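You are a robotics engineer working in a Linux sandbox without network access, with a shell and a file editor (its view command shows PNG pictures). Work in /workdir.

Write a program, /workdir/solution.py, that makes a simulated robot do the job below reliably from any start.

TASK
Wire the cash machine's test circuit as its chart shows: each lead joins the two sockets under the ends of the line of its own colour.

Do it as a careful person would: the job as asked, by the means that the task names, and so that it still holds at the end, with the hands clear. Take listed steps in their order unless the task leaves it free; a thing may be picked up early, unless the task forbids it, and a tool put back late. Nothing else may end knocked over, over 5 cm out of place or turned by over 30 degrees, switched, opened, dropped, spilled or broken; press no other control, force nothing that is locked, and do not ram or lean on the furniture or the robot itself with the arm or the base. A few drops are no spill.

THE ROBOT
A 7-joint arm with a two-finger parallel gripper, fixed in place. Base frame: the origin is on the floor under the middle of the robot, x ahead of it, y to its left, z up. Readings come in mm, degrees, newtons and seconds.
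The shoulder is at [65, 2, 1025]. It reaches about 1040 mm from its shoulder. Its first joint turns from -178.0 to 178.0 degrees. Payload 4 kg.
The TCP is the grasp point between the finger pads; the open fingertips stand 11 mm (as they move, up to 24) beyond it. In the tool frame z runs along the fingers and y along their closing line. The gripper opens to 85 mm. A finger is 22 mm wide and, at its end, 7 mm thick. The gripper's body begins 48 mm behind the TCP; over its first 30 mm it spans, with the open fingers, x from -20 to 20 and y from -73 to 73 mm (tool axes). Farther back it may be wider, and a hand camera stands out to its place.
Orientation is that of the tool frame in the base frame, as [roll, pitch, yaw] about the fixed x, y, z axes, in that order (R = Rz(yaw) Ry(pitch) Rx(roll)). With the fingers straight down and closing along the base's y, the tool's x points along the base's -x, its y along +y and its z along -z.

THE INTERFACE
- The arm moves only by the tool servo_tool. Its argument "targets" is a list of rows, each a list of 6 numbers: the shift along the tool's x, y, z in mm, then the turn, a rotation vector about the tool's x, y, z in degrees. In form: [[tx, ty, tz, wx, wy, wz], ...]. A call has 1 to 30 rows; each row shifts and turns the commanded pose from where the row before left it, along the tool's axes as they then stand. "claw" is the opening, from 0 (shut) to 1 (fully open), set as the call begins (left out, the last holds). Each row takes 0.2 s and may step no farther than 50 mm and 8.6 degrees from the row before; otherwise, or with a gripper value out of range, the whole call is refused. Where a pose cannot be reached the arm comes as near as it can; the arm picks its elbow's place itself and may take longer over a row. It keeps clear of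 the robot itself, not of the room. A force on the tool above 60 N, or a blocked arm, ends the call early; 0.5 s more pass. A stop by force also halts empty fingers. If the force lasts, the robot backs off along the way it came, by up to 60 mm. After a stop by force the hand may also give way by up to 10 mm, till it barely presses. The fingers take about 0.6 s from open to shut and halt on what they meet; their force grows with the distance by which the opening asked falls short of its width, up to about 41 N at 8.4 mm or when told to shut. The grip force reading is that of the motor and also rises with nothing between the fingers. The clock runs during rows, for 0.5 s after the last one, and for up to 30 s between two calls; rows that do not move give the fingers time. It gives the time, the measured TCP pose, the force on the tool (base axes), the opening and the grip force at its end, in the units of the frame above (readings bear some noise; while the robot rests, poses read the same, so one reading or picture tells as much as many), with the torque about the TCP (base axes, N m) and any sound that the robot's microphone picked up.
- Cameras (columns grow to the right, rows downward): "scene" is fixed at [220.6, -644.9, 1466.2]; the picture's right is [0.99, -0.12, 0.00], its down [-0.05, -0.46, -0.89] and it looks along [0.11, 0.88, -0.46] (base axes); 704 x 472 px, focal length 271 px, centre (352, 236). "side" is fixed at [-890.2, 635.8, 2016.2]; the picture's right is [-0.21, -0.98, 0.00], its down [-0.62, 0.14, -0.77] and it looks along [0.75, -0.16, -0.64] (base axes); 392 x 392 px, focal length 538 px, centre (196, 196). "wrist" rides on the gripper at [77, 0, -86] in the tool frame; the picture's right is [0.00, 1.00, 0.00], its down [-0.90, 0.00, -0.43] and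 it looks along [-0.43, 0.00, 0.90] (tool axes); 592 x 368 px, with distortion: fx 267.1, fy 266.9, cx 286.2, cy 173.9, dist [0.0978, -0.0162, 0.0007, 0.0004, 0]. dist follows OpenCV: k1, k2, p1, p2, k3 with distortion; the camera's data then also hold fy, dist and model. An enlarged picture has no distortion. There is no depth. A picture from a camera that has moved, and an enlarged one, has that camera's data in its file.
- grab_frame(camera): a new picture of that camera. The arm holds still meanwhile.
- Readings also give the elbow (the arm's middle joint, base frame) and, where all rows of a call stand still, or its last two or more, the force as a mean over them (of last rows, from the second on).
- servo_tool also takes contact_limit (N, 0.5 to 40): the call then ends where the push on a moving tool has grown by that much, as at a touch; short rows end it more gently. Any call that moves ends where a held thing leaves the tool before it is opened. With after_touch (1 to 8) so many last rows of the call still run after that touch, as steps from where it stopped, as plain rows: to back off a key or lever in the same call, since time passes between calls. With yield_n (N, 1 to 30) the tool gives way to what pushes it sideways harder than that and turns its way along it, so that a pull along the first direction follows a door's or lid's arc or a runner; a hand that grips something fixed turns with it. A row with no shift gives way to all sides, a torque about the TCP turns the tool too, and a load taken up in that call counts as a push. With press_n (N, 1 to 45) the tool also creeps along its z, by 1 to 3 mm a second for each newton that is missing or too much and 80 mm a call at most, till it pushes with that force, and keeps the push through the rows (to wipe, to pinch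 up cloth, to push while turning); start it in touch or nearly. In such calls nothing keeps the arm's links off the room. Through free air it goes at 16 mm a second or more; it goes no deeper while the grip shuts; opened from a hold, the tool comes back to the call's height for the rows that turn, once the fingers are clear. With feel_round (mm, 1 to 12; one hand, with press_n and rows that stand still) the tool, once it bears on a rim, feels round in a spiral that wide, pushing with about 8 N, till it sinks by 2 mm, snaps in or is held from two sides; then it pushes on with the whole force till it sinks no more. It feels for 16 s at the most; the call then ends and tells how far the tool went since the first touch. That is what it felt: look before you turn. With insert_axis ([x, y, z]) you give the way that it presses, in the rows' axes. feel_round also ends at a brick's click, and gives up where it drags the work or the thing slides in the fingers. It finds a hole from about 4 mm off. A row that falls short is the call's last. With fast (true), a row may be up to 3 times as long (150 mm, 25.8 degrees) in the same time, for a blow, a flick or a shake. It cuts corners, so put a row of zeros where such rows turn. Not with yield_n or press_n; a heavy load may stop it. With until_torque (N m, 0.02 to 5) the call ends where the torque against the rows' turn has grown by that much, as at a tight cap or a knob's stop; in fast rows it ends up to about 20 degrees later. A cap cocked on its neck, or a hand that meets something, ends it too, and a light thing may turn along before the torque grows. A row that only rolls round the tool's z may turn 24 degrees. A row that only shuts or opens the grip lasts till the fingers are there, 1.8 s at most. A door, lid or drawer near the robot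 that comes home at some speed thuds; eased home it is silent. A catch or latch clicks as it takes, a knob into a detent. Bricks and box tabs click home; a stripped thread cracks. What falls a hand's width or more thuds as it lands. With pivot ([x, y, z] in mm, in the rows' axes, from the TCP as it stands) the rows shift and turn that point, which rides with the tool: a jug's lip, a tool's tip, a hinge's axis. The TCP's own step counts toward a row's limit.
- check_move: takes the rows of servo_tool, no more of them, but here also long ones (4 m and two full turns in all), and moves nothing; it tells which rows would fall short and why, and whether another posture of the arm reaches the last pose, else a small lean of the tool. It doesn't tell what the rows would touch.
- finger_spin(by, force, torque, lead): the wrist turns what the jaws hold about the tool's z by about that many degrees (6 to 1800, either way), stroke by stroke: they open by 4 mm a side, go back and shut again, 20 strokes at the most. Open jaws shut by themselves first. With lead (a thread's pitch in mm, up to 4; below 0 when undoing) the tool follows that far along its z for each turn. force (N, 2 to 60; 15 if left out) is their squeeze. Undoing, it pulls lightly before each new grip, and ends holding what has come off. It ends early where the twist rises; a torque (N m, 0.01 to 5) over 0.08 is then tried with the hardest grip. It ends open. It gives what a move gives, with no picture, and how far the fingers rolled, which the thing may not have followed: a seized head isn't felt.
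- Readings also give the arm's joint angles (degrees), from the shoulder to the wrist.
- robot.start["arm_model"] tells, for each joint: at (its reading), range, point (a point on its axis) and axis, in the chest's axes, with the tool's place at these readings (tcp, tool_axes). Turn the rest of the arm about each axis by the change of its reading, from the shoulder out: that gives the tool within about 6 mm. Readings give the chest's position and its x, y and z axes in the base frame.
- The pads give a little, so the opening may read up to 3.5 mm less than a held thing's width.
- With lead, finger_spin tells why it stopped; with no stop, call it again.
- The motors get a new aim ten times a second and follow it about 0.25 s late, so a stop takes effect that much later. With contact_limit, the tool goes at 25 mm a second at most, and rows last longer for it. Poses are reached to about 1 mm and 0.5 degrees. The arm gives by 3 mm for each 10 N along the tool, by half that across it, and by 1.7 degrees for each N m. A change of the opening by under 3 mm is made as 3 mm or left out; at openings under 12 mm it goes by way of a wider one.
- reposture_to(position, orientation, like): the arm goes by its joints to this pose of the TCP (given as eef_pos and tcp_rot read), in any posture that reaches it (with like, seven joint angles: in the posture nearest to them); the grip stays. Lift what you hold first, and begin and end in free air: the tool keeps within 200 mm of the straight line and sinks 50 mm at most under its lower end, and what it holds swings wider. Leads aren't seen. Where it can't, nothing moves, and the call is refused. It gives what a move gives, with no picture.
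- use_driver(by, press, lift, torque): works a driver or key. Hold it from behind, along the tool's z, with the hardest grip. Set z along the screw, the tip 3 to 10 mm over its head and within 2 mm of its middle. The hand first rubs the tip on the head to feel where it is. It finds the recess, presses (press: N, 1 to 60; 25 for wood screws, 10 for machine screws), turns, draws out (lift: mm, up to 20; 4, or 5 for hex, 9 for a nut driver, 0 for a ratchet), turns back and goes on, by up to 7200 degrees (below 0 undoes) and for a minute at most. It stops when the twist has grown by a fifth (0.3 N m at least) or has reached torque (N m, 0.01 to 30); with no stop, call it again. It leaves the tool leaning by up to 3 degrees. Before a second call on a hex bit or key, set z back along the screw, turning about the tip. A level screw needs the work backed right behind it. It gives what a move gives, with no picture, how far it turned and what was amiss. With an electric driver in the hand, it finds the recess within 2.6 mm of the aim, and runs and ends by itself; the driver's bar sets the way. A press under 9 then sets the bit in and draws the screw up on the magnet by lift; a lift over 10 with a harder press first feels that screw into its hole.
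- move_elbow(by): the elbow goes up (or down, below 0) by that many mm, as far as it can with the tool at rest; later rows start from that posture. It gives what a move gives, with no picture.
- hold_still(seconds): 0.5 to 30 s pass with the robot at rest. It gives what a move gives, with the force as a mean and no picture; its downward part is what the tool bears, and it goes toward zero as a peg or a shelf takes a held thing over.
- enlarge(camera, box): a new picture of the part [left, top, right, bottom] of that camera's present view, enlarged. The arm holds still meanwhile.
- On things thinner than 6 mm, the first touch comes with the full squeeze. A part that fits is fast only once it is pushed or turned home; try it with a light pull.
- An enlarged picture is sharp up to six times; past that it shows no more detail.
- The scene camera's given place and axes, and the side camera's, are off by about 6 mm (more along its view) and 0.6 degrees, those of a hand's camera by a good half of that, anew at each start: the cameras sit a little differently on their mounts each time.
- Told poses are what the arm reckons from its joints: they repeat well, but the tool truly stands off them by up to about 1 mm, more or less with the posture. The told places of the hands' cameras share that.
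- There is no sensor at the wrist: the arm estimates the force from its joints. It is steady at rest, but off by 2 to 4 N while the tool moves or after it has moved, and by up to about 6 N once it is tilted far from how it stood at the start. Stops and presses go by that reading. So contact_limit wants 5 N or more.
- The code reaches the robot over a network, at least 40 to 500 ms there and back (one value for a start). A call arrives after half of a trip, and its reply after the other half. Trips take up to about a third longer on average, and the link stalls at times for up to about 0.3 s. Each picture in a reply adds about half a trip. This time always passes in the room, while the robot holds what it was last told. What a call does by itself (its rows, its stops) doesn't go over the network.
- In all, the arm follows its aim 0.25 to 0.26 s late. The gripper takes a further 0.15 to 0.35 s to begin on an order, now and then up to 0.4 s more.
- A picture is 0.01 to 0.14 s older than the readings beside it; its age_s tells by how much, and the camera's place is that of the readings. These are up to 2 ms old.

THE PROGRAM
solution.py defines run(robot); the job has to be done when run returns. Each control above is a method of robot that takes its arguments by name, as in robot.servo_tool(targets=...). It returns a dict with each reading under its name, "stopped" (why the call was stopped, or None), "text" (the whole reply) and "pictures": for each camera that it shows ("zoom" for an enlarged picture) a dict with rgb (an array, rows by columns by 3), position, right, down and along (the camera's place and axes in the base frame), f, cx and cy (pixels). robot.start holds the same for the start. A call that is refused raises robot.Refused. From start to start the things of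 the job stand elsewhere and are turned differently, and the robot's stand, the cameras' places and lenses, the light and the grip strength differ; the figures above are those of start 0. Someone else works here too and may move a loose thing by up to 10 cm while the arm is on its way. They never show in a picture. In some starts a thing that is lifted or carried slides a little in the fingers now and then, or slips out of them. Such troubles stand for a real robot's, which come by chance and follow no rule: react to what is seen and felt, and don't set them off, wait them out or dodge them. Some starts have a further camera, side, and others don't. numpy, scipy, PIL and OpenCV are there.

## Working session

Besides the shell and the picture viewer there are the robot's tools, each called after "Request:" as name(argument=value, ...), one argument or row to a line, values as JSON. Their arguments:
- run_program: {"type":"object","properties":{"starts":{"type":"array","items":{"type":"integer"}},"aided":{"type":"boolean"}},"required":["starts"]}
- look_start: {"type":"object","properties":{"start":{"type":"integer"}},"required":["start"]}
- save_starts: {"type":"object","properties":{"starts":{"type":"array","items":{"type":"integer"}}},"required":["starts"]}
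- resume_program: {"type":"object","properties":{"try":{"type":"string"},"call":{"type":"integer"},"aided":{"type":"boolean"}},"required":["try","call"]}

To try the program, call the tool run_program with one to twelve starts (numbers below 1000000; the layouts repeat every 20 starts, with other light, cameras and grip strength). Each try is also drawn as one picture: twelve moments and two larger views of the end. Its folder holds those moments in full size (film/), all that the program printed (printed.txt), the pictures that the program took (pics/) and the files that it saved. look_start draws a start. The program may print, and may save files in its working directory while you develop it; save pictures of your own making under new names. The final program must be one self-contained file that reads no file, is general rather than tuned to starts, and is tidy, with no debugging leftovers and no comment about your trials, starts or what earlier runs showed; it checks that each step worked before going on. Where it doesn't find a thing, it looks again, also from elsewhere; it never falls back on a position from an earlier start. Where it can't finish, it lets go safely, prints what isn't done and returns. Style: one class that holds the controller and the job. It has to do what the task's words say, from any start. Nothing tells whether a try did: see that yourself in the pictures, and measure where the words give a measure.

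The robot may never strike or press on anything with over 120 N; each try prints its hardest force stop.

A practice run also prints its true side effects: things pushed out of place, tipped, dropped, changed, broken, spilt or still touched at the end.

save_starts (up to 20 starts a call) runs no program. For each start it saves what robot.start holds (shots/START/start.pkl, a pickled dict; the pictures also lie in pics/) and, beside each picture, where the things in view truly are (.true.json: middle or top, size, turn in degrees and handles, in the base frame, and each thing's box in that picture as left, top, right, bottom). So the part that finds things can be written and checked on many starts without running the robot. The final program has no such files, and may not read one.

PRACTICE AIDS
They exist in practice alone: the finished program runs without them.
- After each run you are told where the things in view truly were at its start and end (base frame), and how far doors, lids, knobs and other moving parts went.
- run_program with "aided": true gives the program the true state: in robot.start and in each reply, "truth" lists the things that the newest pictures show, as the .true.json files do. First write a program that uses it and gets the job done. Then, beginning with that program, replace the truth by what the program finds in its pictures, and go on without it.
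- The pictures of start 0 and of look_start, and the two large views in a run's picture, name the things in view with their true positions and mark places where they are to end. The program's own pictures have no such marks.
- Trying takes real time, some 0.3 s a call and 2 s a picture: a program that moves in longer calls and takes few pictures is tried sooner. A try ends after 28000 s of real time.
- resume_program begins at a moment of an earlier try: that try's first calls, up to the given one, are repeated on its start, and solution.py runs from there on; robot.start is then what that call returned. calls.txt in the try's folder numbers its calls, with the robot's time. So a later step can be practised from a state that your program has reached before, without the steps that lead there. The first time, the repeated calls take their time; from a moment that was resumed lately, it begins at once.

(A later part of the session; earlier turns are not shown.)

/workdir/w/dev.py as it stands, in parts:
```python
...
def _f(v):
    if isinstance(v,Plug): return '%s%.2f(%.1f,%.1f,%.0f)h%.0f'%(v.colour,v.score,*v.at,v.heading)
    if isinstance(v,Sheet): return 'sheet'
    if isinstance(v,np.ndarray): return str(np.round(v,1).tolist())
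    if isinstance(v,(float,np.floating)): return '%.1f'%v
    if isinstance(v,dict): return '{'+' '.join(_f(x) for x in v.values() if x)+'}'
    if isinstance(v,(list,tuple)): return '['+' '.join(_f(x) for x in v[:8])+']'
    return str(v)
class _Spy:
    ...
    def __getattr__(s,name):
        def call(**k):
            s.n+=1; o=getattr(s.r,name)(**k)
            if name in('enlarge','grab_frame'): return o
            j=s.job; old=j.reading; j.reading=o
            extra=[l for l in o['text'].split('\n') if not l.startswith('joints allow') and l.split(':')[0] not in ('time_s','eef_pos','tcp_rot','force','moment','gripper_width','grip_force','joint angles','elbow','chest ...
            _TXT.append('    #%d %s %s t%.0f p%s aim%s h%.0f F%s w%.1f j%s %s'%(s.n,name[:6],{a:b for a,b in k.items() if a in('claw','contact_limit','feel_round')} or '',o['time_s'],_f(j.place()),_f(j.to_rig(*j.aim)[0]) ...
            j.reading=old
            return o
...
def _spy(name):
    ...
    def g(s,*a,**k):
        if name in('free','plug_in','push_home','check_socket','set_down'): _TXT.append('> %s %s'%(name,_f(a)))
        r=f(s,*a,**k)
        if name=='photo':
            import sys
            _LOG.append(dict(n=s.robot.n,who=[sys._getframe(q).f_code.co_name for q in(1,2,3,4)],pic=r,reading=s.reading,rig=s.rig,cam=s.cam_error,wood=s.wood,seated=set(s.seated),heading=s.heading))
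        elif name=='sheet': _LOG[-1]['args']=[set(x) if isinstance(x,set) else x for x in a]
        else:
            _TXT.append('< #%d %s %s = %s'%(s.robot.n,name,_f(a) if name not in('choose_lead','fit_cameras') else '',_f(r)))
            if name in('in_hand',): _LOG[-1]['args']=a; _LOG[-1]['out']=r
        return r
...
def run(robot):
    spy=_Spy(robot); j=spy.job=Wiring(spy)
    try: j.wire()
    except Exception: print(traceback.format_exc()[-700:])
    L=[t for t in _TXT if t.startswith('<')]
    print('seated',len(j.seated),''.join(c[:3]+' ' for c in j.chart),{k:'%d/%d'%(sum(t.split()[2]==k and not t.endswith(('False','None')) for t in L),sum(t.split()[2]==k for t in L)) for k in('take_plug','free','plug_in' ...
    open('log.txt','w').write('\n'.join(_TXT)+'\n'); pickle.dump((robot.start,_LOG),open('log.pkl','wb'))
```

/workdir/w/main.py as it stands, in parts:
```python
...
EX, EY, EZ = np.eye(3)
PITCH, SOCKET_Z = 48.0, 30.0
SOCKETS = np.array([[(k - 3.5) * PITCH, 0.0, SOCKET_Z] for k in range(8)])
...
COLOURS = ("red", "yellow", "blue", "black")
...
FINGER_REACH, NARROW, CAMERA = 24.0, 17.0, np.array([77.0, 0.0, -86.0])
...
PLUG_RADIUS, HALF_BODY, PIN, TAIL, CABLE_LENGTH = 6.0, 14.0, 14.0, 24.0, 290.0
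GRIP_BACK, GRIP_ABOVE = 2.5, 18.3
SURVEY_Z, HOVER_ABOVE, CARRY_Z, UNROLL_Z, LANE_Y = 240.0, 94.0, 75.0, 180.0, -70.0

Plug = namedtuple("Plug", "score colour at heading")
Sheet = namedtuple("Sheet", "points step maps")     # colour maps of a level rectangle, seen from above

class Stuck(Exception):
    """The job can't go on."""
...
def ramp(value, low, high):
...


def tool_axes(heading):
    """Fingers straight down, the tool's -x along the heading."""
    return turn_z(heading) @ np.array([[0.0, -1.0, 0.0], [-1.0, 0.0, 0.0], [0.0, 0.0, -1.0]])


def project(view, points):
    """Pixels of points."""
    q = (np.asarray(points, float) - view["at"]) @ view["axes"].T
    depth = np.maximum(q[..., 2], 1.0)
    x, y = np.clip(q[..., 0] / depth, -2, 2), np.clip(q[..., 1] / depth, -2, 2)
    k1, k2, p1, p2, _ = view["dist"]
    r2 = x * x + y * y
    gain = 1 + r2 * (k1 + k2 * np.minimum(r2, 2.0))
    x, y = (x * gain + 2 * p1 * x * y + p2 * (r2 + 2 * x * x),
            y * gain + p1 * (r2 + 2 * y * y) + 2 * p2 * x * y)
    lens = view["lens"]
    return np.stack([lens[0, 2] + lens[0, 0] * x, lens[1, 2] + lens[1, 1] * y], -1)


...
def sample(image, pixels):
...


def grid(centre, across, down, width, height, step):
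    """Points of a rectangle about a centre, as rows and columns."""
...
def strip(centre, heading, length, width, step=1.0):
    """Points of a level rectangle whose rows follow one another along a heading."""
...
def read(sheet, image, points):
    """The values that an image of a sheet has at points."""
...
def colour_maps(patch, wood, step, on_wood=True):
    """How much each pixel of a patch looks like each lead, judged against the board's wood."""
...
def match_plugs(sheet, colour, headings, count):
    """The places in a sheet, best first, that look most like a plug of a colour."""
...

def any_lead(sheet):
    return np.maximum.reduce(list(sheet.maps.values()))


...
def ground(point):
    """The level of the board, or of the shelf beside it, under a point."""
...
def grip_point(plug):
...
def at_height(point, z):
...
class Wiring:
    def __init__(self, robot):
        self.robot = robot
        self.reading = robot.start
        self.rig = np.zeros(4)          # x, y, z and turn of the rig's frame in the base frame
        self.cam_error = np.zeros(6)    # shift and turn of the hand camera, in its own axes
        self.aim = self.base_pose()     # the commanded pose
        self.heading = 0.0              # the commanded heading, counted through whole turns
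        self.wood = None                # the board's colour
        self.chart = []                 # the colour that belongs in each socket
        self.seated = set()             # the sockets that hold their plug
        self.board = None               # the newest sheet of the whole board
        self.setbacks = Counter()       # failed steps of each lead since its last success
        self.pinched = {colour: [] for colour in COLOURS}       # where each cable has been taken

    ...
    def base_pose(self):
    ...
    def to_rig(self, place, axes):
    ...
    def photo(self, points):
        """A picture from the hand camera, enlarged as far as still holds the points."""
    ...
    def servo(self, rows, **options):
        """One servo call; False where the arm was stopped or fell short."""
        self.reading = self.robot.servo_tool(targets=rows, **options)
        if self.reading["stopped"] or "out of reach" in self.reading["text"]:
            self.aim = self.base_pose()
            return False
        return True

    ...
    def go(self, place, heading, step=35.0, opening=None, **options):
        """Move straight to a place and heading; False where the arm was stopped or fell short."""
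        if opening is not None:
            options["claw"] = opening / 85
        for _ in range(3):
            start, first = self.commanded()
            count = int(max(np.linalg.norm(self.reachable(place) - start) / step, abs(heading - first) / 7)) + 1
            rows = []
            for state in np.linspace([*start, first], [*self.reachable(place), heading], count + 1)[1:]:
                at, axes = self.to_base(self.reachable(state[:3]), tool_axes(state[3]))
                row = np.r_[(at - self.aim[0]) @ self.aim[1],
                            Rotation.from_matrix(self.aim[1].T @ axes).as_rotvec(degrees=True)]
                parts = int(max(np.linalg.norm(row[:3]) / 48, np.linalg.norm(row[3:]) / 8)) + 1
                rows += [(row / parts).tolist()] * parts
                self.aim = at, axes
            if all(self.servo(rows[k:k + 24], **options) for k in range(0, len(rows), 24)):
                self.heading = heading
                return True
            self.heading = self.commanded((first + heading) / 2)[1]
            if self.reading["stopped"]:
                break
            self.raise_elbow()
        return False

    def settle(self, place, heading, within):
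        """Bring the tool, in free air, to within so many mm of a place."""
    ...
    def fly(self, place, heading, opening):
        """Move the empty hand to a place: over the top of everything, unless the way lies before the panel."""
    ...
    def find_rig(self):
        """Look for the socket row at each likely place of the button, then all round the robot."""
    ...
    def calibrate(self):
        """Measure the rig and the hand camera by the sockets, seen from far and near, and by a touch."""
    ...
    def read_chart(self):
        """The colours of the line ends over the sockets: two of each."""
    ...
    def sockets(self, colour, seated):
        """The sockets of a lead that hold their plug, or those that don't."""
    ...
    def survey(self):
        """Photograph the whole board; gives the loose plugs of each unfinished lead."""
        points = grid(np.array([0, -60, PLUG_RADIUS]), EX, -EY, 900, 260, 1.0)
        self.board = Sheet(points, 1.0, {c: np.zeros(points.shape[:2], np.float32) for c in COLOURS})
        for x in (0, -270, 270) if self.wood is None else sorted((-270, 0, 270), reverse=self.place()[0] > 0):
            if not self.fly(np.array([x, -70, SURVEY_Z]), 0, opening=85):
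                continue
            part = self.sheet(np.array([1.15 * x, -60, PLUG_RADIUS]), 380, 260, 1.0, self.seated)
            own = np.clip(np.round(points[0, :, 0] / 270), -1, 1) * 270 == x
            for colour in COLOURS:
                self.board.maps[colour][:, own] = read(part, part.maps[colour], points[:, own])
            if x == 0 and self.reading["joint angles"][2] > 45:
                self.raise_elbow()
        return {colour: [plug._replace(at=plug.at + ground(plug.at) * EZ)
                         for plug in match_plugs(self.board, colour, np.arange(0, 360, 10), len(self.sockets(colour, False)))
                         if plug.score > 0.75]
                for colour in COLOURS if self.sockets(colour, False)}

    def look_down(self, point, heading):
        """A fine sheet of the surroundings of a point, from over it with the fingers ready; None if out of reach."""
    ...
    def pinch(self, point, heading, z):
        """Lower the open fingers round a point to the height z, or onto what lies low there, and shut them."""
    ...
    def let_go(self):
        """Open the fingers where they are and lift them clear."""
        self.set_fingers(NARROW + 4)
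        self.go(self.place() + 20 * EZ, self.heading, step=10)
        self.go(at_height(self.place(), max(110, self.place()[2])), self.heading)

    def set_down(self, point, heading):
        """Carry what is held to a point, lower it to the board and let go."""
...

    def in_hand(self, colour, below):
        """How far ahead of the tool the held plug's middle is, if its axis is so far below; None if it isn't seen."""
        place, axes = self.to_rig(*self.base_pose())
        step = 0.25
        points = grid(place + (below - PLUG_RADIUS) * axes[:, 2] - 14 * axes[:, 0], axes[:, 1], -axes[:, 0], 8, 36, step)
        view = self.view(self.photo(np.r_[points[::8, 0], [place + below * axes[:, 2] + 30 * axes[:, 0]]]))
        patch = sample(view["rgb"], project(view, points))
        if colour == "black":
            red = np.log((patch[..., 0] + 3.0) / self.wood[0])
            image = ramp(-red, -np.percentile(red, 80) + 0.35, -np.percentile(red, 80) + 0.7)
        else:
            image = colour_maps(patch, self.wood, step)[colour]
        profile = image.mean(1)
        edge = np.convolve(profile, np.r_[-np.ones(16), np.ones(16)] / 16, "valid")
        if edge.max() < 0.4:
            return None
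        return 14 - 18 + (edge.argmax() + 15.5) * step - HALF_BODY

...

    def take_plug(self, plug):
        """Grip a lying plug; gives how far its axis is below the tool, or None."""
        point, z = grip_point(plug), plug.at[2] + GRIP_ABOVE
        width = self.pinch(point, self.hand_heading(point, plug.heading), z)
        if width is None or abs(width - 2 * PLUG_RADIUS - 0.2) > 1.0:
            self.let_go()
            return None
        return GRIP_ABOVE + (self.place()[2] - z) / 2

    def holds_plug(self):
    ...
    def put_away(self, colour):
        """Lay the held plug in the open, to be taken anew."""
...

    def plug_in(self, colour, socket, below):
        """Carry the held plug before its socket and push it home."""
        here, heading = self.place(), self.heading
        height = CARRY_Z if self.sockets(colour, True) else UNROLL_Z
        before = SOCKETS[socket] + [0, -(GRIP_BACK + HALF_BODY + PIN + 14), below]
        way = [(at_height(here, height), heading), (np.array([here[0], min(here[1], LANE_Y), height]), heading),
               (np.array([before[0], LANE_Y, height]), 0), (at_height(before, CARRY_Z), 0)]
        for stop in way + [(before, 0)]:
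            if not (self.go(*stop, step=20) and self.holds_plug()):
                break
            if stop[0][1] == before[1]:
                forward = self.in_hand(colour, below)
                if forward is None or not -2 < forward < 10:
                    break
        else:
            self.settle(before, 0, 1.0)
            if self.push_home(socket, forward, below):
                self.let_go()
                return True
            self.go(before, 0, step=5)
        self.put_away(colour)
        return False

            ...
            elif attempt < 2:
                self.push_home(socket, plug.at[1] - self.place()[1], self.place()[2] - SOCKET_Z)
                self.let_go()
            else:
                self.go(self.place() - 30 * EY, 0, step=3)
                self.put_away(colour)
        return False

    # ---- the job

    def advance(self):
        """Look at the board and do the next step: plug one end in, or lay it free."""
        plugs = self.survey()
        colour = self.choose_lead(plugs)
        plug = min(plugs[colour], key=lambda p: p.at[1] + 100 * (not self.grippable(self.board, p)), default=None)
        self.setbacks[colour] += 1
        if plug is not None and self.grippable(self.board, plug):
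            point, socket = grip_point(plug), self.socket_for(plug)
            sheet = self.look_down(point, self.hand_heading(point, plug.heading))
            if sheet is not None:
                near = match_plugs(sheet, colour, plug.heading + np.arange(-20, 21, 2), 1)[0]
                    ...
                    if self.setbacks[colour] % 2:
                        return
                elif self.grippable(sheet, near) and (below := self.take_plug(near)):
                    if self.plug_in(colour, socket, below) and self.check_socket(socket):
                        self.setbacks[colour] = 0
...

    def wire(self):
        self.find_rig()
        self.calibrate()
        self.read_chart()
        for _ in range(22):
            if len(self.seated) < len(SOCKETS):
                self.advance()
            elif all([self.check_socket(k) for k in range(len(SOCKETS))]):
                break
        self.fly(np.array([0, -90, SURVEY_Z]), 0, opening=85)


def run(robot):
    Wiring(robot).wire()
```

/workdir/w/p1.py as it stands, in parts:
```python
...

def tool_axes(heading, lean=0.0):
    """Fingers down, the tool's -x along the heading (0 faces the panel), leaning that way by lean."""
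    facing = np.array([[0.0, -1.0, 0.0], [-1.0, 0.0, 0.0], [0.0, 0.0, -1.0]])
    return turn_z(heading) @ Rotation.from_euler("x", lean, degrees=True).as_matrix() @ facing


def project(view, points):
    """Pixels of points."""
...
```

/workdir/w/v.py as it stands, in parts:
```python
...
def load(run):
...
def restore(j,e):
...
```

```bash
cd /workdir/w && cp main.py main_v2.py && python3 - <<'E'
s=open('main.py').read()
def rep(a,b,n=1):
    global s
    assert s.count(a)==n,(s.count(a),a)
    s=s.replace(a,b)
def between(a,b,new):
    global s
    i=s.index(a); k=s.index(b,i); s=s[:i]+new+s[k:]
rep("GRIP_BACK, GRIP_ABOVE = 2.5, 18.3","GRIP_BACK, GRIP_ABOVE = 4.5, 18.3")
rep('''Sheet = namedtuple(''','''Hold = namedtuple("Hold", "forward below droop")     # a held plug's middle from the tool, and its tilt nose down
Sheet = namedtuple(''')
between('def tool_axes','def project','''def tool_axes(heading, lean=0.0):
    """The tool's -x along the heading, the fingers straight down or leaning their tips that way."""
    upright = np.array([[0.0, -1.0, 0.0], [-1.0, 0.0, 0.0], [0.0, 0.0, -1.0]])
    return Rotation.from_euler("xz", [lean, heading], degrees=True).as_matrix() @ upright


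''')
rep('''def any_lead(sheet):''','''def rises(profile, width):
    """By how much a profile is higher over so many samples before each place than after it."""
    return np.convolve(np.pad(profile, width, "edge"), np.r_[-np.ones(width), np.ones(width)] / width, "valid")[:-1]


def fit_hold(front, sleeve, height):
    """The hold in which a plug's front edge and its sleeve's end show so far ahead of the tool.

    The plug was gripped with the tool at that height, and lay flat, raised by a cable, or on its nose.
    """
    droops = np.r_[np.zeros(9), np.arange(1, 31)]
    sin, cos = np.sin(np.radians(droops)), np.cos(np.radians(droops))
    lifts = np.r_[np.linspace(0, 4, 9), np.maximum(HALF_BODY * sin, (HALF_BODY + PIN) * sin - 4)[9:]]
    below = height - PLUG_RADIUS - lifts

    def forward(seen, along, over):
        depth = (below + along * sin - over * cos - CAMERA[2]) / (GRIP_ABOVE - CAMERA[2])
        return (seen + CAMERA[0]) * depth - CAMERA[0] - along * cos - over * sin

    by_front, by_sleeve = forward(front, HALF_BODY, 5.7), forward(sleeve, -23.0, -0.7)
    best = (np.maximum(abs(by_front - by_sleeve) - 1, 0) + 0.03 * lifts).argmin()
    return Hold(by_front[best], below[best], droops[best])


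def any_lead(sheet):''')
rep('''        self.wood = None                # the board's colour
''','''        self.lean = 0.0                 # the lean that the tool is to have
        self.snaps = 0                  # how many snaps have been heard
        self.wood = None                # the board's colour
''')
rep('''        self.seated = set()             # the sockets that hold their plug
''','''        self.snapped = set()            # the sockets whose plug was pushed right home
        self.seated = set()             # the sockets that are seen to hold it
''')
rep('''        self.reading = self.robot.servo_tool(targets=rows, **options)
''','''        self.reading = self.robot.servo_tool(targets=rows, **options)
        self.snaps += "snap" in str(self.reading.get("heard"))
''')
rep("tool_axes(state[3]))","tool_axes(state[3], self.lean))")
rep('''        return {colour: [plug._replace(at=plug.at + ground(plug.at) * EZ)
                         for plug in match_plugs(self.board, colour, np.arange(0, 360, 10), len(self.sockets(colour, False)))
                         if plug.score > 0.75]
                for colour in COLOURS if self.sockets(colour, False)}
''','''        found = {colour: match_plugs(self.board, colour, np.arange(0, 360, 10), len(self.sockets(colour, False)))
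                 for colour in COLOURS if self.sockets(colour, False)}
        return {colour: [plug._replace(at=plug.at + ground(plug.at) * EZ) for plug in plugs if plug.score > 0.75]
                for colour, plugs in found.items()}
''')
rep('''        self.go(self.place() + 20 * EZ, self.heading, step=10)
''','''        self.go(self.place() + 20 * EZ, self.heading, step=10)
        self.lean = 0.0
''')
between('    def in_hand','    def take_plug','''    def in_hand(self, colour, height):
        """How the plug that was gripped with the tool at a height sits in the fingers; None if it isn't seen."""
        place, axes = self.to_rig(*self.base_pose())
        step = 0.2
        points = grid(place + GRIP_ABOVE * axes[:, 2] - 3 * axes[:, 0], axes[:, 1], axes[:, 0], 12, 72, step)
        along, across = (place - points[:, 0]) @ axes[:, 0], (points[0] - place) @ axes[:, 1]
        view = self.view(self.photo(points[::8, ::8]))
        patch = sample(view["rgb"], project(view, points))
        if colour == "black":
            red = np.log(cv2.GaussianBlur(patch[..., 0].astype(np.float32), (0, 0), 1) + 3)
            own = ramp(np.percentile(red, 85) - red, 0.5, 0.9)
        else:
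            own = colour_maps(patch, self.wood, step, on_wood=False)[colour]
        aside = abs(across - np.average(across, weights=own[abs(along + 21) < 3].mean(0) ** 2 + 1e-9))
        edge = -rises(own[:, aside < 2.2].mean(1), 12) * (abs(along - 23) < 11)
        if edge.max() < 0.35:
            return None
        front = along[edge.argmax()]
        edge = rises(own[:, abs(aside - 2.3) < 0.6].mean(1), 5) * (abs(front - along - 39) < 7.5)
        return fit_hold(front, along[edge.argmax()], height)

    def push_home(self, socket, hold):
        """Push the held plug level into a socket, feeling for the hole if it misses; False if it didn't go in."""
        self.lean, snaps = hold.droop, self.snaps
        axes = tool_axes(0, self.lean)
        touch = SOCKETS[socket] - (HALF_BODY + PIN) * EY - axes @ [-hold.forward, 0, hold.below]
        if self.place()[1] < touch[1] - 6:
            self.settle(touch - 10 * EY, 0, 0.8)
        for limit in (22, 26, 32):
            depth = self.place()[1] - touch[1]
            line = touch if depth < 3 else self.place() - depth * EY
            self.go(line + max(depth, -3) * EY, 0, step=5)
            self.go(line + (PIN + limit * 0.6) * EY, 0, step=3, contact_limit=limit)
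            depth = self.place()[1] - touch[1]
            if self.snaps > snaps:
                self.snapped.add(socket)
            if self.snaps > snaps or depth > PIN - 1:
                self.go(self.place(), 0)
                return True
            if depth < 3:
                self.go(touch - 3 * EY, 0)
                self.settle(touch - 3 * EY, 0, 1.5)
                self.servo([[0.0] * 6] * 5, press_n=22, feel_round=5, insert_axis=(EY @ axes).tolist())
                self.aim = self.base_pose()
                if self.place()[1] - touch[1] < 3:
                    return False
        return False

''')
rep('"""Grip a lying plug; gives how far its axis is below the tool, or None."""','"""Grip a lying plug; gives the height of the tool over the ground, or None."""')
rep("return GRIP_ABOVE + (self.place()[2] - z) / 2","return self.place()[2] - ground(plug.at)")
between('    def plug_in','    # ---- the job','''    def plug_in(self, colour, socket, grip_height):
        """Carry the held plug before its socket and push it home."""
        here, heading = self.place(), self.heading
        height = CARRY_Z if self.sockets(colour, True) else UNROLL_Z
        before = SOCKETS[socket] + [0, -(HALF_BODY + PIN + 20), GRIP_ABOVE]
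        way = [(at_height(here, height), heading), (np.array([here[0], min(here[1], LANE_Y), height]), heading),
               (np.array([before[0], LANE_Y, height]), 0), (at_height(before, CARRY_Z), 0), (before, 0)]
        if all(self.go(*stop, step=20) and self.holds_plug() for stop in way):
            hold = self.in_hand(colour, grip_height)
            if hold is not None and -2 < hold.forward < 12:
                if self.push_home(socket, hold):
                    self.let_go()
                    return True
                self.go(self.place() + (before[1] - self.place()[1]) * EY, 0, step=5)
                self.lean = 0.0
        self.put_away(colour)
        return False

    def check_socket(self, socket):
        """Look whether a socket holds its plug right home; one that may not be is pushed further or drawn out."""
        colour, home = self.chart[socket], SOCKETS[socket] - HALF_BODY * EY
        self.seated.discard(socket)
        for attempt in range(3):
            sheet = self.look_down(home - GRIP_BACK * EY, 0)
            if sheet is None:
                continue
            near = sheet._replace(maps={colour: sheet.maps[colour] * (abs(sheet.points[..., 0] - home[0]) < 12)})
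            plug = match_plugs(near, colour, np.arange(-6, 7, 3), 1)[0]
            if plug.score < 0.65 or abs(plug.at[0] - home[0]) > 3 or plug.at[1] < home[1] - PIN:
                break
            if plug.at[1] > home[1] - 1.5 and (socket in self.snapped or attempt == 2):
                self.seated.add(socket)
                return True
            if self.pinch(grip_point(plug._replace(heading=0)), 0, SOCKET_Z + GRIP_ABOVE) is None:
                self.let_go()
            elif attempt < 2:
                self.push_home(socket, Hold(plug.at[1] - self.place()[1], self.place()[2] - SOCKET_Z, 0.0))
                self.let_go()
            else:
                self.go(self.place() - 30 * EY, 0, step=3)
                self.put_away(colour)
        self.snapped.discard(socket)
        return False

''')
rep('''(below := self.take_plug(near)):
                    if self.plug_in(colour, socket, below) and''','''(grip_height := self.take_plug(near)):
                    if self.plug_in(colour, socket, grip_height) and''')
open('main.py','w').write(s)
E
cat > c2.py <<'E'
from v import *
import glob,os
for run in [os.path.basename(p) for p in sorted(glob.glob('../runs/'+sys.argv[1]+'*'))]:
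    j,L=load(run); out=[]
    E=[e for e in L if e['who'][0]=='in_hand']
    old=sys.argv[1]<'017'
    for e in (E[1::2] if old else E):
        restore(j,e); c,b=e['args']; h=j.in_hand(c,24.3+2*(b-18.3) if old else b)
        out.append('%s%s(%s)'%(c[:3],'*' if old and b>18.7 else '','None' if h is None else '%.1f %.1f %d'%h))
    print(run,' '.join(out))
E
python3 c2.py 016; python3 c2.py 015
```

```text
016_start0 yel*(3.5 19.1 0) yel(1.4 18.6 0) bla(5.9 18.6 0) bla*(2.8 22.5 0) blu(-0.3 18.9 0) blu(1.6 18.5 0) red(1.0 18.8 0) red(4.7 18.9 0)
016_start2 yel(1.9 18.0 0) yel(1.9 18.2 0) bla(4.4 18.6 0) bla*(0.8 21.8 0) blu*(1.4 21.6 0) blu(2.3 18.2 0) red(1.8 18.7 0) red*(1.7 18.0 16) red(0.4 18.2 0)
016_start3 yel(0.7 18.3 0) yel(1.3 19.0 0) bla(0.7 18.7 0) bla*(2.0 21.8 0) blu*(1.4 21.8 0) blu*(1.1 20.5 5) red(0.3 17.1 0) red(0.3 18.3 0)
016_start4 bla*(3.3 21.3 0) bla(2.2 18.5 0) yel*(3.2 19.5 0) yel(1.6 18.3 0) red(3.6 18.6 0) red(2.0 17.9 0) blu*(1.6 23.5 0) blu(2.9 18.4 0) blu(1.1 14.6 15) blu(0.9 13.6 19) blu(-0.5 13.3 19) blu(-0.7 13.3 19) blu(-0.6 13.4 19) blu(0.2 13.3 19) blu(-1.5 13.4 20) blu(0.8 13.7 18) blu(0.1 13.8 18) blu(0.4 15.0 16)
016_start6 bla*(0.6 22.0 0) bla*(2.6 19.1 0) yel*(1.5 19.2 0) yel(1.4 18.4 0) red(1.5 18.4 0) red(3.1 18.4 0) blu*(1.0 19.5 0) blu(1.4 18.4 0)
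016_start8 yel(2.1 18.6 0) yel(2.3 18.6 0) bla(1.9 18.6 0) bla*(2.9 21.5 0) red(1.3 18.9 0) red*(0.8 22.4 0) blu(1.8 18.7 0) blu(1.4 18.6 0)
015_start0 bla(4.1 18.1 0) blu(1.1 18.5 0) blu(1.1 17.9 0) red*(1.1 19.1 0) red(2.2 18.9 0) bla(None) yel*(1.6 19.5 0) yel(3.2 18.9 0)
015_start1 red(3.2 18.1 0) red(2.6 18.1 0) yel(3.1 17.8 0) yel(3.0 18.1 0) bla(2.0 18.9 0) bla(2.2 18.1 0) blu(1.8 18.3 0) blu(2.0 18.3 0)
015_start2 yel*(3.0 19.3 0) yel*(0.7 19.7 0) red(1.6 18.5 0) red(3.3 18.9 0) bla(4.7 18.3 0) bla*(2.8 19.5 0)
015_start3 yel(2.0 19.1 0) bla*(2.0 19.5 0) bla(3.0 18.5 0) red(2.0 18.9 0) blu(2.0 18.9 0) blu(1.5 18.5 0) yel(2.0 18.7 0) red*(1.6 18.5 0)
015_start4 bla*(3.8 20.0 0) blu*(2.6 18.7 0) blu(1.5 17.7 0) yel(3.7 18.7 0) yel(3.5 18.5 0) red*(-0.6 15.5 0)
015_start6 bla*(1.4 19.3 0) yel(1.8 19.1 0) yel(2.0 18.9 0) red(1.3 18.9 0) red(1.3 18.5 0)
015_start7 bla(2.2 18.7 0) bla(3.3 18.5 0) yel(1.5 18.2 0) yel(1.5 18.5 0) red(3.2 19.1 0) blu(0.7 16.0 12) red*(1.8 19.5 0) blu(2.4 18.7 0) blu(1.6 18.9 0)
015_start8 yel*(1.6 19.9 0) yel*(2.4 19.1 0) red*(3.9 19.1 0) red*(0.2 20.5 0) bla*(2.4 19.1 0) blu*(4.3 19.3 0) blu*(1.2 19.3 0)
015_start9 bla(3.7 18.5 0) bla(2.4 18.3 0) yel(2.8 18.3 0) yel(1.8 18.7 0) red(3.5 18.3 0) red(3.3 18.7 0) blu(2.2 13.6 18) blu(4.5 18.3 0) blu(1.8 18.7 0)
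```

```bash
cd /workdir/w && python3 - <<'E'
s=open('main.py').read()
i=s.index('    def wire(self):')
s=s[:i]+'''    def wire(self):
        """Plug in lead after lead, until a last look at every socket finds it right."""
        self.find_rig()
        self.calibrate()
        self.read_chart()
        for _ in range(MOST_STEPS):
            if len(self.seated) < len(SOCKETS):
                self.advance()
            elif all([self.check_socket(k) for k in range(len(SOCKETS))]):
                return
        raise Stuck("the plugs wouldn't all go in")

    def withdraw(self):
        """Put down whatever is held and take the open hand clear."""
        if self.wood is None:
            return
        if 1 < self.reading["gripper_width"] < NARROW - 3:
            self.lean = 0.0
            self.go(self.place() + min(LANE_Y - self.place()[1], 0) * EY, self.heading, step=5, contact_limit=30)
            self.set_down(self.place(), self.heading)
        self.fly(np.array([0, -90, SURVEY_Z]), 0, opening=85)

    def run(self):
        try:
            self.wire()
            print("Done: all eight plugs are in their sockets.")
        except (Stuck, self.robot.Refused) as trouble:
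            open_sockets = [f"{k + 1} ({colour})" for k, colour in enumerate(self.chart) if k not in self.seated]
            print(f"Not done: {trouble}. Sockets left open, from the left: {', '.join(open_sockets) or 'all'}.")
        self.withdraw()


def run(robot):
    Wiring(robot).run()
'''
s=s.replace("0, 180.0, -70.0\n","0, 180.0, -70.0\nMOST_STEPS = 24\n")
open('main.py','w').write(s)
d=open('dev.py').read()
d=d.replace("try: j.wire()","try: j.run()").replace("    if isinstance(v,Sheet)","    if isinstance(v,Hold): return 'hold(%.1f %.1f %d)'%v\n    if isinstance(v,Sheet)")
d=d.replace("if not l.startswith('joints allow') and l.split(':')[0] not in (","if not l.strip().startswith(('joints allow','mean force')) and l.split(':')[0] not in (")
d=d.replace("'feel',","'snapped',len(j.snapped),'feel',")
open('dev.py','w').write(d)
E
grep -n "MOST_STEPS" main.py; cd .. && cat w/main.py w/dev.py > solution.py && python3 -c "import solution"
```

```text
33:MOST_STEPS = 24
897:        for _ in range(MOST_STEPS):
```

Request:
run_program(
  starts=[3,4,10,11,13,15],
)

```text
start 3: the program crashed; ended at 638 s after 406 calls; force stops 0; side effects: none; picture: runs/017_start3/film.png
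truly, at the start (base frame, mm): red lead middle [588.0, 129.0, 758.0]; red plug middle [497.0, 175.0, 762.0], turned 50.0 degrees; red plug middle [528.0, 211.0, 762.0], turned 50.0 degrees; yellow lead middle [218.0, 455.0, 758.0]; yellow plug middle [281.0, 376.0, 762.0], turned 52.0 degrees; yellow plug middle [311.0, 414.0, 762.0], turned 52.0 degrees; black lead middle [162.0, 521.0, 760.0]; black plug middle [229.0, 444.0, 762.0], turned 54.0 degrees; black plug middle [257.0, 483.0, 762.0], turned 54.0 degrees; blue lead middle [686.0, 94.0, 759.0]; blue plug middle [594.0, 138.0, 763.0], turned 47.0 degrees; blue plug middle [625.0, 175.0, 762.0], turned 50.0 degrees
truly, at the end (base frame, mm): red lead middle [253.0, 352.0, 768.0]; red plug middle [287.0, 453.0, 786.0], turned -42.0 degrees; red plug middle [355.0, 386.0, 786.0], turned -37.0 degrees; yellow lead middle [308.0, 303.0, 768.0]; yellow plug middle [423.0, 318.0, 786.0], turned 136.0 degrees; yellow plug middle [321.0, 419.0, 786.0], turned 138.0 degrees; black lead middle [374.0, 236.0, 769.0]; black plug middle [490.0, 250.0, 786.0], turned 136.0 degrees; black plug middle [389.0, 352.0, 786.0], turned 136.0 degrees; blue lead middle [420.0, 185.0, 774.0]; blue plug middle [456.0, 284.0, 786.0], turned -44.0 degrees; blue plug middle [524.0, 216.0, 786.0], turned -47.0 degrees
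Done: all eight plugs are in their sockets.
seated 8 red yel red bla yel blu bla blu  {'take_plug': '8/8', 'free': '3/3', 'plug_in': '8/8', 'push_home': '8/8', 'check_socket': '16/16'} snapped 8 feel 0 cpu 13
Traceback (most recent call last):
  File "solution.py", line 978, in run
    open('log.txt','w').write('\n'.join(_TXT)+'\n'); pickle.dump((robot.start,_LOG),open('log.pkl','wb'))
                                                     ~~~~~~~~~~~^^^^^^^^^^^^^^^^^^^^^^^^^^^^^^^^^^^^^^^^^
_pickle.PicklingError: Can't pickle <class '<run_path>.Hold'>: import of module '<run_path>' failed

start 4: the program crashed; ended at 795 s after 450 calls; force stops 0; side effects: none; picture: runs/017_start4/film.png
truly, at the start (base frame, mm): red lead middle [654.0, 77.0, 759.0]; red plug middle [560.0, 116.0, 762.0], turned 54.0 degrees; red plug middle [588.0, 156.0, 762.0], turned 54.0 degrees; yellow lead middle [250.0, 507.0, 758.0]; yellow plug middle [279.0, 424.0, 762.0], turned 13.0 degrees; yellow plug middle [326.0, 435.0, 762.0], turned 13.0 degrees; black lead middle [212.0, 597.0, 758.0]; black plug middle [277.0, 519.0, 762.0], turned 53.0 degrees; black plug middle [306.0, 557.0, 762.0], turned 53.0 degrees; blue lead middle [714.0, 44.0, 759.0]; blue plug middle [664.0, 133.0, 763.0], turned 12.0 degrees; blue plug middle [710.0, 146.0, 762.0], turned 16.0 degrees
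truly, at the end (base frame, mm): red lead middle [338.0, 344.0, 768.0]; red plug middle [357.0, 453.0, 786.0], turned -44.0 degrees; red plug middle [425.0, 386.0, 786.0], turned -44.0 degrees; yellow lead middle [393.0, 296.0, 769.0]; yellow plug middle [493.0, 318.0, 786.0], turned 138.0 degrees; yellow plug middle [392.0, 419.0, 786.0], turned 136.0 degrees; black lead middle [444.0, 238.0, 768.0]; black plug middle [561.0, 250.0, 786.0], turned 135.0 degrees; black plug middle [459.0, 351.0, 786.0], turned 137.0 degrees; blue lead middle [496.0, 180.0, 768.0]; blue plug middle [527.0, 284.0, 786.0], turned -42.0 degrees; blue plug middle [595.0, 216.0, 786.0], turned -43.0 degrees
Done: all eight plugs are in their sockets.
seated 8 red yel red bla yel blu bla blu  {'take_plug': '8/10', 'free': '3/3', 'plug_in': '8/8', 'push_home': '8/8', 'check_socket': '16/16'} snapped 8 feel 1 cpu 14
Traceback (most recent call last):
  File "solution.py", line 978, in run
    open('log.txt','w').write('\n'.join(_TXT)+'\n'); pickle.dump((robot.start,_LOG),open('log.pkl','wb'))
                                                     ~~~~~~~~~~~^^^^^^^^^^^^^^^^^^^^^^^^^^^^^^^^^^^^^^^^^
_pickle.PicklingError: Can't pickle <class '<run_path>.Hold'>: import of module '<run_path>' failed

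start 10: the program crashed; ended at 615 s after 426 calls; force stops 0; side effects: none; picture: runs/017_start10/film.png
truly, at the start (base frame, mm): red lead middle [520.0, 46.0, 758.0]; red plug middle [455.0, 125.0, 762.0], turned 26.0 degrees; red plug middle [498.0, 145.0, 762.0], turned 26.0 degrees; yellow lead middle [72.0, 452.0, 759.0]; yellow plug middle [147.0, 383.0, 762.0], turned 61.0 degrees; yellow plug middle [171.0, 424.0, 763.0], turned 58.0 degrees; black lead middle [159.0, 428.0, 758.0]; black plug middle [202.0, 336.0, 762.0], turned 39.0 degrees; black plug middle [240.0, 366.0, 762.0], turned 39.0 degrees; blue lead middle [641.0, -1.0, 758.0]; blue plug middle [573.0, 74.0, 762.0], turned 29.0 degrees; blue plug middle [615.0, 97.0, 762.0], turned 29.0 degrees
truly, at the end (base frame, mm): red lead middle [256.0, 279.0, 769.0]; red plug middle [287.0, 383.0, 786.0], turned -44.0 degrees; red plug middle [355.0, 315.0, 786.0], turned -44.0 degrees; yellow lead middle [309.0, 232.0, 768.0]; yellow plug middle [422.0, 247.0, 786.0], turned 136.0 degrees; yellow plug middle [321.0, 349.0, 786.0], turned 136.0 degrees; black lead middle [373.0, 167.0, 770.0]; black plug middle [490.0, 179.0, 786.0], turned 136.0 degrees; black plug middle [389.0, 281.0, 786.0], turned 136.0 degrees; blue lead middle [415.0, 119.0, 795.0]; blue plug middle [456.0, 212.0, 786.0], turned -44.0 degrees; blue plug middle [524.0, 144.0, 786.0], turned -38.0 degrees
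Done: all eight plugs are in their sockets.
seated 8 red yel red bla yel blu bla blu  {'take_plug': '10/10', 'free': '1/1', 'plug_in': '8/10', 'push_home': '8/10', 'check_socket': '16/16'} snapped 8 feel 1 cpu 12
Traceback (most recent call last):
  File "solution.py", line 978, in run
    open('log.txt','w').write('\n'.join(_TXT)+'\n'); pickle.dump((robot.start,_LOG),open('log.pkl','wb'))
                                                     ~~~~~~~~~~~^^^^^^^^^^^^^^^^^^^^^^^^^^^^^^^^^^^^^^^^^
_pickle.PicklingError: Can't pickle <class '<run_path>.Hold'>: import of module '<run_path>' failed

start 11: the program crashed; ended at 516 s after 341 calls; force stops 0; side effects: none; picture: runs/017_start11/film.png
truly, at the start (base frame, mm): red lead middle [671.0, 149.0, 758.0]; red plug middle [590.0, 211.0, 762.0], turned 39.0 degrees; red plug middle [627.0, 240.0, 762.0], turned 39.0 degrees; yellow lead middle [261.0, 487.0, 758.0]; yellow plug middle [337.0, 421.0, 762.0], turned 63.0 degrees; yellow plug middle [360.0, 463.0, 762.0], turned 63.0 degrees; black lead middle [279.0, 621.0, 758.0]; black plug middle [332.0, 534.0, 762.0], turned 45.0 degrees; black plug middle [366.0, 568.0, 762.0], turned 45.0 degrees; blue lead middle [759.0, 84.0, 759.0]; blue plug middle [682.0, 151.0, 763.0], turned 32.0 degrees; blue plug middle [721.0, 178.0, 762.0], turned 36.0 degrees
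truly, at the end (base frame, mm): red lead middle [361.0, 386.0, 769.0]; red plug middle [393.0, 489.0, 786.0], turned -43.0 degrees; red plug middle [461.0, 421.0, 786.0], turned -41.0 degrees; yellow lead middle [413.0, 339.0, 769.0]; yellow plug middle [528.0, 353.0, 786.0], turned 136.0 degrees; yellow plug middle [427.0, 455.0, 786.0], turned 137.0 degrees; black lead middle [477.0, 275.0, 771.0]; black plug middle [596.0, 285.0, 786.0], turned 136.0 degrees; black plug middle [495.0, 387.0, 786.0], turned 137.0 degrees; blue lead middle [527.0, 241.0, 774.0]; blue plug middle [563.0, 319.0, 786.0], turned -44.0 degrees; blue plug middle [630.0, 251.0, 786.0], turned -45.0 degrees
Done: all eight plugs are in their sockets.
seated 8 red yel red bla yel blu bla blu  {'take_plug': '8/8', 'free': '0/0', 'plug_in': '8/8', 'push_home': '8/8', 'check_socket': '16/16'} snapped 8 feel 0 cpu 10
Traceback (most recent call last):
  File "solution.py", line 978, in run
    open('log.txt','w').write('\n'.join(_TXT)+'\n'); pickle.dump((robot.start,_LOG),open('log.pkl','wb'))
                                                     ~~~~~~~~~~~^^^^^^^^^^^^^^^^^^^^^^^^^^^^^^^^^^^^^^^^^
_pickle.PicklingError: Can't pickle <class '<run_path>.Hold'>: import of module '<run_path>' failed

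start 13: the program crashed; ended at 590 s after 379 calls; force stops 0; side effects: none; picture: runs/017_start13/film.png
truly, at the start (base frame, mm): red lead middle [680.0, 214.0, 759.0]; red plug middle [585.0, 244.0, 762.0], turned 63.0 degrees; red plug middle [607.0, 287.0, 762.0], turned 63.0 degrees; yellow lead middle [318.0, 545.0, 758.0]; yellow plug middle [391.0, 475.0, 762.0], turned 60.0 degrees; yellow plug middle [415.0, 516.0, 762.0], turned 60.0 degrees; black lead middle [238.0, 611.0, 759.0]; black plug middle [307.0, 536.0, 763.0], turned 53.0 degrees; black plug middle [334.0, 576.0, 762.0], turned 56.0 degrees; blue lead middle [757.0, 161.0, 758.0]; blue plug middle [667.0, 207.0, 762.0], turned 49.0 degrees; blue plug middle [698.0, 243.0, 762.0], turned 49.0 degrees
truly, at the end (base frame, mm): red lead middle [393.0, 424.0, 769.0]; red plug middle [428.0, 524.0, 786.0], turned -43.0 degrees; red plug middle [496.0, 456.0, 786.0], turned -46.0 degrees; yellow lead middle [448.0, 374.0, 770.0]; yellow plug middle [564.0, 388.0, 786.0], turned 136.0 degrees; yellow plug middle [462.0, 490.0, 786.0], turned 137.0 degrees; black lead middle [514.0, 308.0, 768.0]; black plug middle [631.0, 320.0, 786.0], turned 136.0 degrees; black plug middle [530.0, 422.0, 786.0], turned 136.0 degrees; blue lead middle [564.0, 253.0, 769.0]; blue plug middle [598.0, 354.0, 786.0], turned -44.0 degrees; blue plug middle [666.0, 286.0, 786.0], turned -40.0 degrees
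Done: all eight plugs are in their sockets.
seated 8 red yel red bla yel blu bla blu  {'take_plug': '8/8', 'free': '2/2', 'plug_in': '8/8', 'push_home': '8/8', 'check_socket': '16/16'} snapped 8 feel 0 cpu 11
Traceback (most recent call last):
  File "solution.py", line 978, in run
    open('log.txt','w').write('\n'.join(_TXT)+'\n'); pickle.dump((robot.start,_LOG),open('log.pkl','wb'))
                                                     ~~~~~~~~~~~^^^^^^^^^^^^^^^^^^^^^^^^^^^^^^^^^^^^^^^^^
_pickle.PicklingError: Can't pickle <class '<run_path>.Hold'>: import of module '<run_path>' failed

start 15: the program crashed; ended at 577 s after 377 calls; force stops 0; side effects: none; picture: runs/017_start15/film.png
truly, at the start (base frame, mm): red lead middle [533.0, 143.0, 764.0]; red plug middle [448.0, 177.0, 762.0], turned 70.0 degrees; red plug middle [465.0, 222.0, 762.0], turned 70.0 degrees; yellow lead middle [141.0, 507.0, 758.0]; yellow plug middle [186.0, 416.0, 762.0], turned 40.0 degrees; yellow plug middle [223.0, 446.0, 762.0], turned 40.0 degrees; black lead middle [157.0, 619.0, 758.0]; black plug middle [194.0, 524.0, 762.0], turned 35.0 degrees; black plug middle [234.0, 551.0, 762.0], turned 35.0 degrees; blue lead middle [563.0, 55.0, 758.0]; blue plug middle [512.0, 143.0, 762.0], turned 16.0 degrees; blue plug middle [558.0, 156.0, 762.0], turned 16.0 degrees
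truly, at the end (base frame, mm): red lead middle [245.0, 362.0, 770.0]; red plug middle [287.0, 453.0, 786.0], turned -43.0 degrees; red plug middle [355.0, 385.0, 786.0], turned 60.0 degrees; yellow lead middle [307.0, 304.0, 768.0]; yellow plug middle [422.0, 318.0, 786.0], turned 137.0 degrees; yellow plug middle [321.0, 419.0, 786.0], turned 138.0 degrees; black lead middle [373.0, 237.0, 769.0]; black plug middle [490.0, 250.0, 786.0], turned 136.0 degrees; black plug middle [389.0, 351.0, 786.0], turned 137.0 degrees; blue lead middle [429.0, 188.0, 771.0]; blue plug middle [524.0, 216.0, 786.0], turned -44.0 degrees; blue plug middle [457.0, 284.0, 786.0], turned -41.0 degrees
Done: all eight plugs are in their sockets.
seated 8 red yel red bla yel blu bla blu  {'take_plug': '9/9', 'free': '0/0', 'plug_in': '8/9', 'push_home': '8/9', 'check_socket': '16/16'} snapped 8 feel 0 cpu 11
Traceback (most recent call last):
  File "solution.py", line 978, in run
    open('log.txt','w').write('\n'.join(_TXT)+'\n'); pickle.dump((robot.start,_LOG),open('log.pkl','wb'))
                                                     ~~~~~~~~~~~^^^^^^^^^^^^^^^^^^^^^^^^^^^^^^^^^^^^^^^^^
_pickle.PicklingError: Can't pickle <class '<run_path>.Hold'>: import of module '<run_path>' failed
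```

```bash
cd /workdir && sed -i "s/_LOG\[-1\]\['out'\]=r/_LOG[-1]['out']=r and tuple(r)/" w/dev.py && for s in 3 4 10 11 13 15; do echo $s $(grep "in_hand" runs/017_start$s/log.txt | sed 's/.*in_hand \[\(...\)[a-z]* \(.*\)\] = hold/\1/' | tr '\n' ' '); done; grep -h -B14 "push_home.*False" runs/017_start10/log.txt runs/017_start15/log.txt | cut -c1-210; grep -h -B3 "take_plug.*None" runs/017_start4/log.txt | cut -c1-200
```

```text
3 yel(2.3 19.0 0) yel(5.0 18.6 0) bla(3.8 18.8 0) bla(3.7 21.5 0) blu(3.9 21.1 0) blu(3.0 21.8 0) red(2.6 16.9 0) red(2.2 18.3 0)
4 bla(4.4 21.4 0) bla(5.4 18.5 0) yel(4.6 18.6 0) yel(5.1 18.4 0) red(3.4 17.6 0) red(-0.7 19.6 14) blu(5.3 18.4 2) blu(3.1 19.6 0)
10 yel(3.6 21.8 0) yel(3.6 18.0 0) bla(3.3 18.4 0) bla(1.6 22.5 0) red(4.2 14.4 0) blu(4.1 18.3 0) blu(3.4 18.4 0) red(3.0 20.0 0) red(3.6 18.0 0) red(3.9 17.7 0)
11 yel(3.1 17.3 0) yel(6.2 18.7 0) bla(4.8 17.3 0) bla(4.5 21.6 0) blu(4.8 18.4 0) blu(3.9 21.1 0) red(4.7 17.7 0) red(4.0 19.8 5)
13 bla(4.7 21.5 0) bla(3.8 18.6 0) yel(2.9 18.2 0) yel(3.4 19.1 0) red(4.5 18.3 0) red(2.8 21.2 0) blu(3.0 19.1 0) blu(2.2 19.5 0)
15 yel(1.6 16.1 0) yel(3.5 18.7 0) yel(5.2 19.0 0) bla(4.6 19.0 0) bla(3.6 21.6 0) red(5.5 18.8 0) red(3.5 22.2 0) blu(5.0 18.6 0) blu(2.3 18.8 0)
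    #198 servo_  t300 p[138.6, -76.3, 180.1] aim[138.7, -76.9, 180.0] h70 F[0.6, 2.0, -2.0] w12.0 j[29, 111] 
    #199 servo_  t300 p[138.8, -76.2, 179.9] aim[138.7, -76.9, 180.0] h70 F[0.7, 1.6, -1.4] w12.0 j[29, 111] 
    #200 servo_  t304 p[-167.7, -69.3, 179.8] aim[-168.0, -70.0, 180.0] h70 F[1.1, 0.8, -0.8] w12.0 j[39, 0] 
    #201 servo_  t306 p[-167.6, -47.5, 74.9] aim[-168.0, -48.0, 75.0] h0 F[0.1, 1.2, -0.5] w12.0 j[32, 9] 
    #202 servo_  t308 p[-167.8, -47.4, 47.8] aim[-168.0, -48.0, 48.3] h0 F[1.4, 1.4, 0.8] w12.0 j[29, 11] 
< #203 in_hand [red 24.4] = hold(4.2 14.4 0)
> push_home [0 hold(4.2 14.4 0)]
    #204 servo_  t309 p[-168.4, -41.5, 44.3] aim[-168.0, -42.2, 44.4] h0 F[1.3, 0.1, 0.1] w12.0 j[29, 12] 
    #205 servo_  t310 p[-168.1, -35.0, 44.2] aim[-168.0, -35.2, 44.4] h0 F[0.4, -0.1, 0.3] w12.0 j[29, 12] 
    #206 servo_ {'contact_limit': 22} t312 p[-168.7, -25.5, 43.5] aim[-168.0, -5.0, 44.4] h0 F[0.8, -0.6, -2.9] w12.0 j[29, 11] stopped in row 10: the force on the tool changed by as much as was asked; the comm
    #207 servo_  t313 p[-168.8, -25.8, 43.2] aim[-168.7, -25.5, 43.5] h0 F[-1.1, -1.2, -2.0] w12.0 j[29, 12] 
    #208 servo_ {'contact_limit': 26} t315 p[-168.7, -24.8, 43.5] aim[-168.7, -2.6, 43.5] h0 F[-0.6, -0.1, -0.5] w12.0 j[29, 11] stopped in row 7: the force on the tool changed by as much as was asked; the comm
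    #209 servo_  t316 p[-168.7, -25.2, 43.0] aim[-168.7, -24.8, 43.5] h0 F[0.4, 1.2, -2.6] w12.0 j[29, 12] 
    #210 servo_ {'contact_limit': 32} t318 p[-168.8, -23.2, 42.9] aim[-168.7, 1.0, 43.5] h0 F[2.7, -28.9, 6.7] w12.0 j[29, 11] 
< #210 push_home [0 hold(4.2 14.4 0)] = False
--
    #325 servo_  t484 p[99.0, -104.7, 172.9] aim[98.8, -108.9, 180.0] h-74 F[4.6, 13.2, -21.7] w12.5 j[46, -30] 
    #326 servo_  t485 p[98.6, -104.5, 173.4] aim[98.8, -108.9, 180.0] h-74 F[4.5, 14.9, -21.3] w12.5 j[47, -30] 
    #327 servo_  t488 p[-72.3, -70.8, 179.3] aim[-72.0, -70.0, 180.0] h-74 F[1.2, 0.5, -1.4] w12.0 j[25, 7] 
    #328 servo_  t490 p[-72.3, -49.2, 74.2] aim[-72.0, -48.0, 75.0] h0 F[-0.3, 0.7, 0.6] w12.0 j[24, 17] 
    #329 servo_  t491 p[-72.7, -48.6, 48.1] aim[-72.0, -48.0, 48.3] h0 F[1.3, 1.9, -0.8] w12.0 j[22, 19] 
< #330 in_hand [red 28.0] = hold(3.0 20.0 0)
> push_home [2 hold(3.0 20.0 0)]
    #331 servo_  t492 p[-71.7, -41.2, 49.8] aim[-72.0, -41.0, 50.0] h0 F[-0.1, -0.3, -0.9] w12.0 j[23, 19] 
    #332 servo_  t493 p[-71.8, -34.1, 50.0] aim[-72.0, -34.0, 50.0] h0 F[0.6, 0.2, -2.0] w12.0 j[23, 19] 
    #333 servo_ {'contact_limit': 22} t496 p[-72.4, -25.0, 46.9] aim[-72.0, -3.8, 50.0] h0 F[-0.3, 0.7, -0.6] w12.0 j[23, 19] stopped in row 10: the force on the tool changed by as much as was asked; the comman
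    #334 servo_  t497 p[-72.6, -25.7, 46.7] aim[-72.4, -25.0, 46.9] h0 F[-0.2, -0.2, -3.7] w12.0 j[23, 19] 
    #335 servo_ {'contact_limit': 26} t499 p[-72.6, -19.7, 45.1] aim[-72.4, -1.4, 46.9] h0 F[-0.3, 0.3, -0.2] w12.0 j[23, 18] stopped in row 8: the force on the tool changed by as much as was asked; the command
    #336 servo_  t500 p[-72.6, -20.8, 44.7] aim[-72.6, -19.7, 45.1] h0 F[-0.4, -1.4, 0.6] w12.0 j[23, 19] 
    #337 servo_ {'contact_limit': 32} t503 p[-72.7, -18.4, 43.9] aim[-72.6, 2.2, 45.1] h0 F[2.4, -29.8, 8.6] w12.0 j[23, 18] 
< #337 push_home [2 hold(3.0 20.0 0)] = False
--
    #66 servo_  t120 p[23.0, -70.7, 180.7] aim[24.0, -70.0, 180.0] h-94 F[-0.1, 0.4, -0.7] w12.0 j[18, 12] 
    #67 servo_  t122 p[23.5, -48.9, 75.4] aim[24.0, -48.0, 75.0] h0 F[-0.0, 1.0, 0.7] w12.0 j[26, 24] 
    #68 servo_  t123 p[23.4, -48.4, 49.4] aim[24.0, -48.0, 48.3] h0 F[-0.7, 0.7, 1.3] w12.0 j[25, 25] 
< #69 in_hand [yellow 24.6] = hold(1.6 16.1 0)
> push_home [4 hold(1.6 16.1 0)]
    #70 servo_  t124 p[23.6, -40.4, 45.1] aim[24.0, -39.6, 46.1] h0 F[-0.8, -0.0, 1.1] w12.0 j[24, 25] 
    #71 servo_  t125 p[24.2, -39.1, 46.8] aim[24.0, -39.6, 46.1] h0 F[-0.1, 0.4, 0.7] w12.0 j[25, 25] 
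    #72 servo_  t126 p[24.0, -39.1, 46.1] aim[24.0, -39.6, 46.1] h0 F[-0.5, 0.2, 0.2] w12.0 j[24, 25] 
    #73 servo_  t128 p[23.9, -32.7, 45.8] aim[24.0, -32.6, 46.1] h0 F[-0.1, 0.7, 1.3] w12.0 j[25, 25] 
    #74 servo_ {'contact_limit': 22} t130 p[23.2, -23.7, 46.2] aim[24.0, -2.4, 46.1] h0 F[-2.2, 1.1, 0.2] w12.0 j[25, 24] stopped in row 9: the force on the tool changed by as much as was asked; the commanded p
    #75 servo_  t131 p[23.0, -23.8, 45.8] aim[23.2, -23.7, 46.2] h0 F[-3.5, -0.2, -0.3] w12.0 j[25, 25] 
    #76 servo_ {'contact_limit': 26} t133 p[22.8, -22.4, 45.7] aim[23.2, -0.0, 46.2] h0 F[-0.7, 0.7, 0.4] w12.0 j[25, 24] stopped in row 7: the force on the tool changed by as much as was asked; the commanded p
    #77 servo_  t134 p[22.7, -22.9, 45.2] aim[22.8, -22.4, 45.7] h-0 F[-0.4, 2.3, -0.9] w12.0 j[25, 25] 
    #78 servo_ {'contact_limit': 32} t137 p[22.9, -21.1, 44.8] aim[22.8, 3.6, 45.7] h0 F[-0.8, 0.6, 0.6] w12.0 j[25, 24] stopped in row 8: the force on the tool changed by as much as was asked; the commanded po
< #78 push_home [4 hold(1.6 16.1 0)] = False
    #267 servo_  t483 p[91.1, -52.2, 33.7] aim[91.2, -52.2, 33.6] h-14 F[2.0, 0.6, 1.0] w20.8 j[32, 29] 
    #268 servo_  t485 p[91.1, -52.6, 53.3] aim[91.1, -52.2, 53.7] h-14 F[-0.7, -0.7, -1.7] w20.8 j[34, 28] 
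    #269 servo_  t486 p[90.9, -52.8, 111.0] aim[91.1, -52.6, 110.0] h-14 F[-0.7, -0.4, -1.4] w20.8 j[36, 25] 
< #269 take_plug [red1.13(92.4,-48.5,6)h-14] = None
--
    #342 servo_  t623 p[-11.2, -75.5, 30.1] aim[-10.3, -75.2, 29.9] h4 F[0.6, -0.2, -0.2] w20.4 j[26, 34] 
    #343 servo_  t625 p[-11.5, -76.4, 50.1] aim[-11.2, -75.5, 50.1] h4 F[0.2, -1.3, -0.8] w20.8 j[28, 33] 
    #344 servo_  t626 p[-12.2, -77.1, 110.6] aim[-11.5, -76.4, 110.0] h4 F[2.5, 0.4, -1.3] w20.8 j[31, 30] 
< #344 take_plug [blue1.30(-11.0,-71.6,6)h4] = None
```

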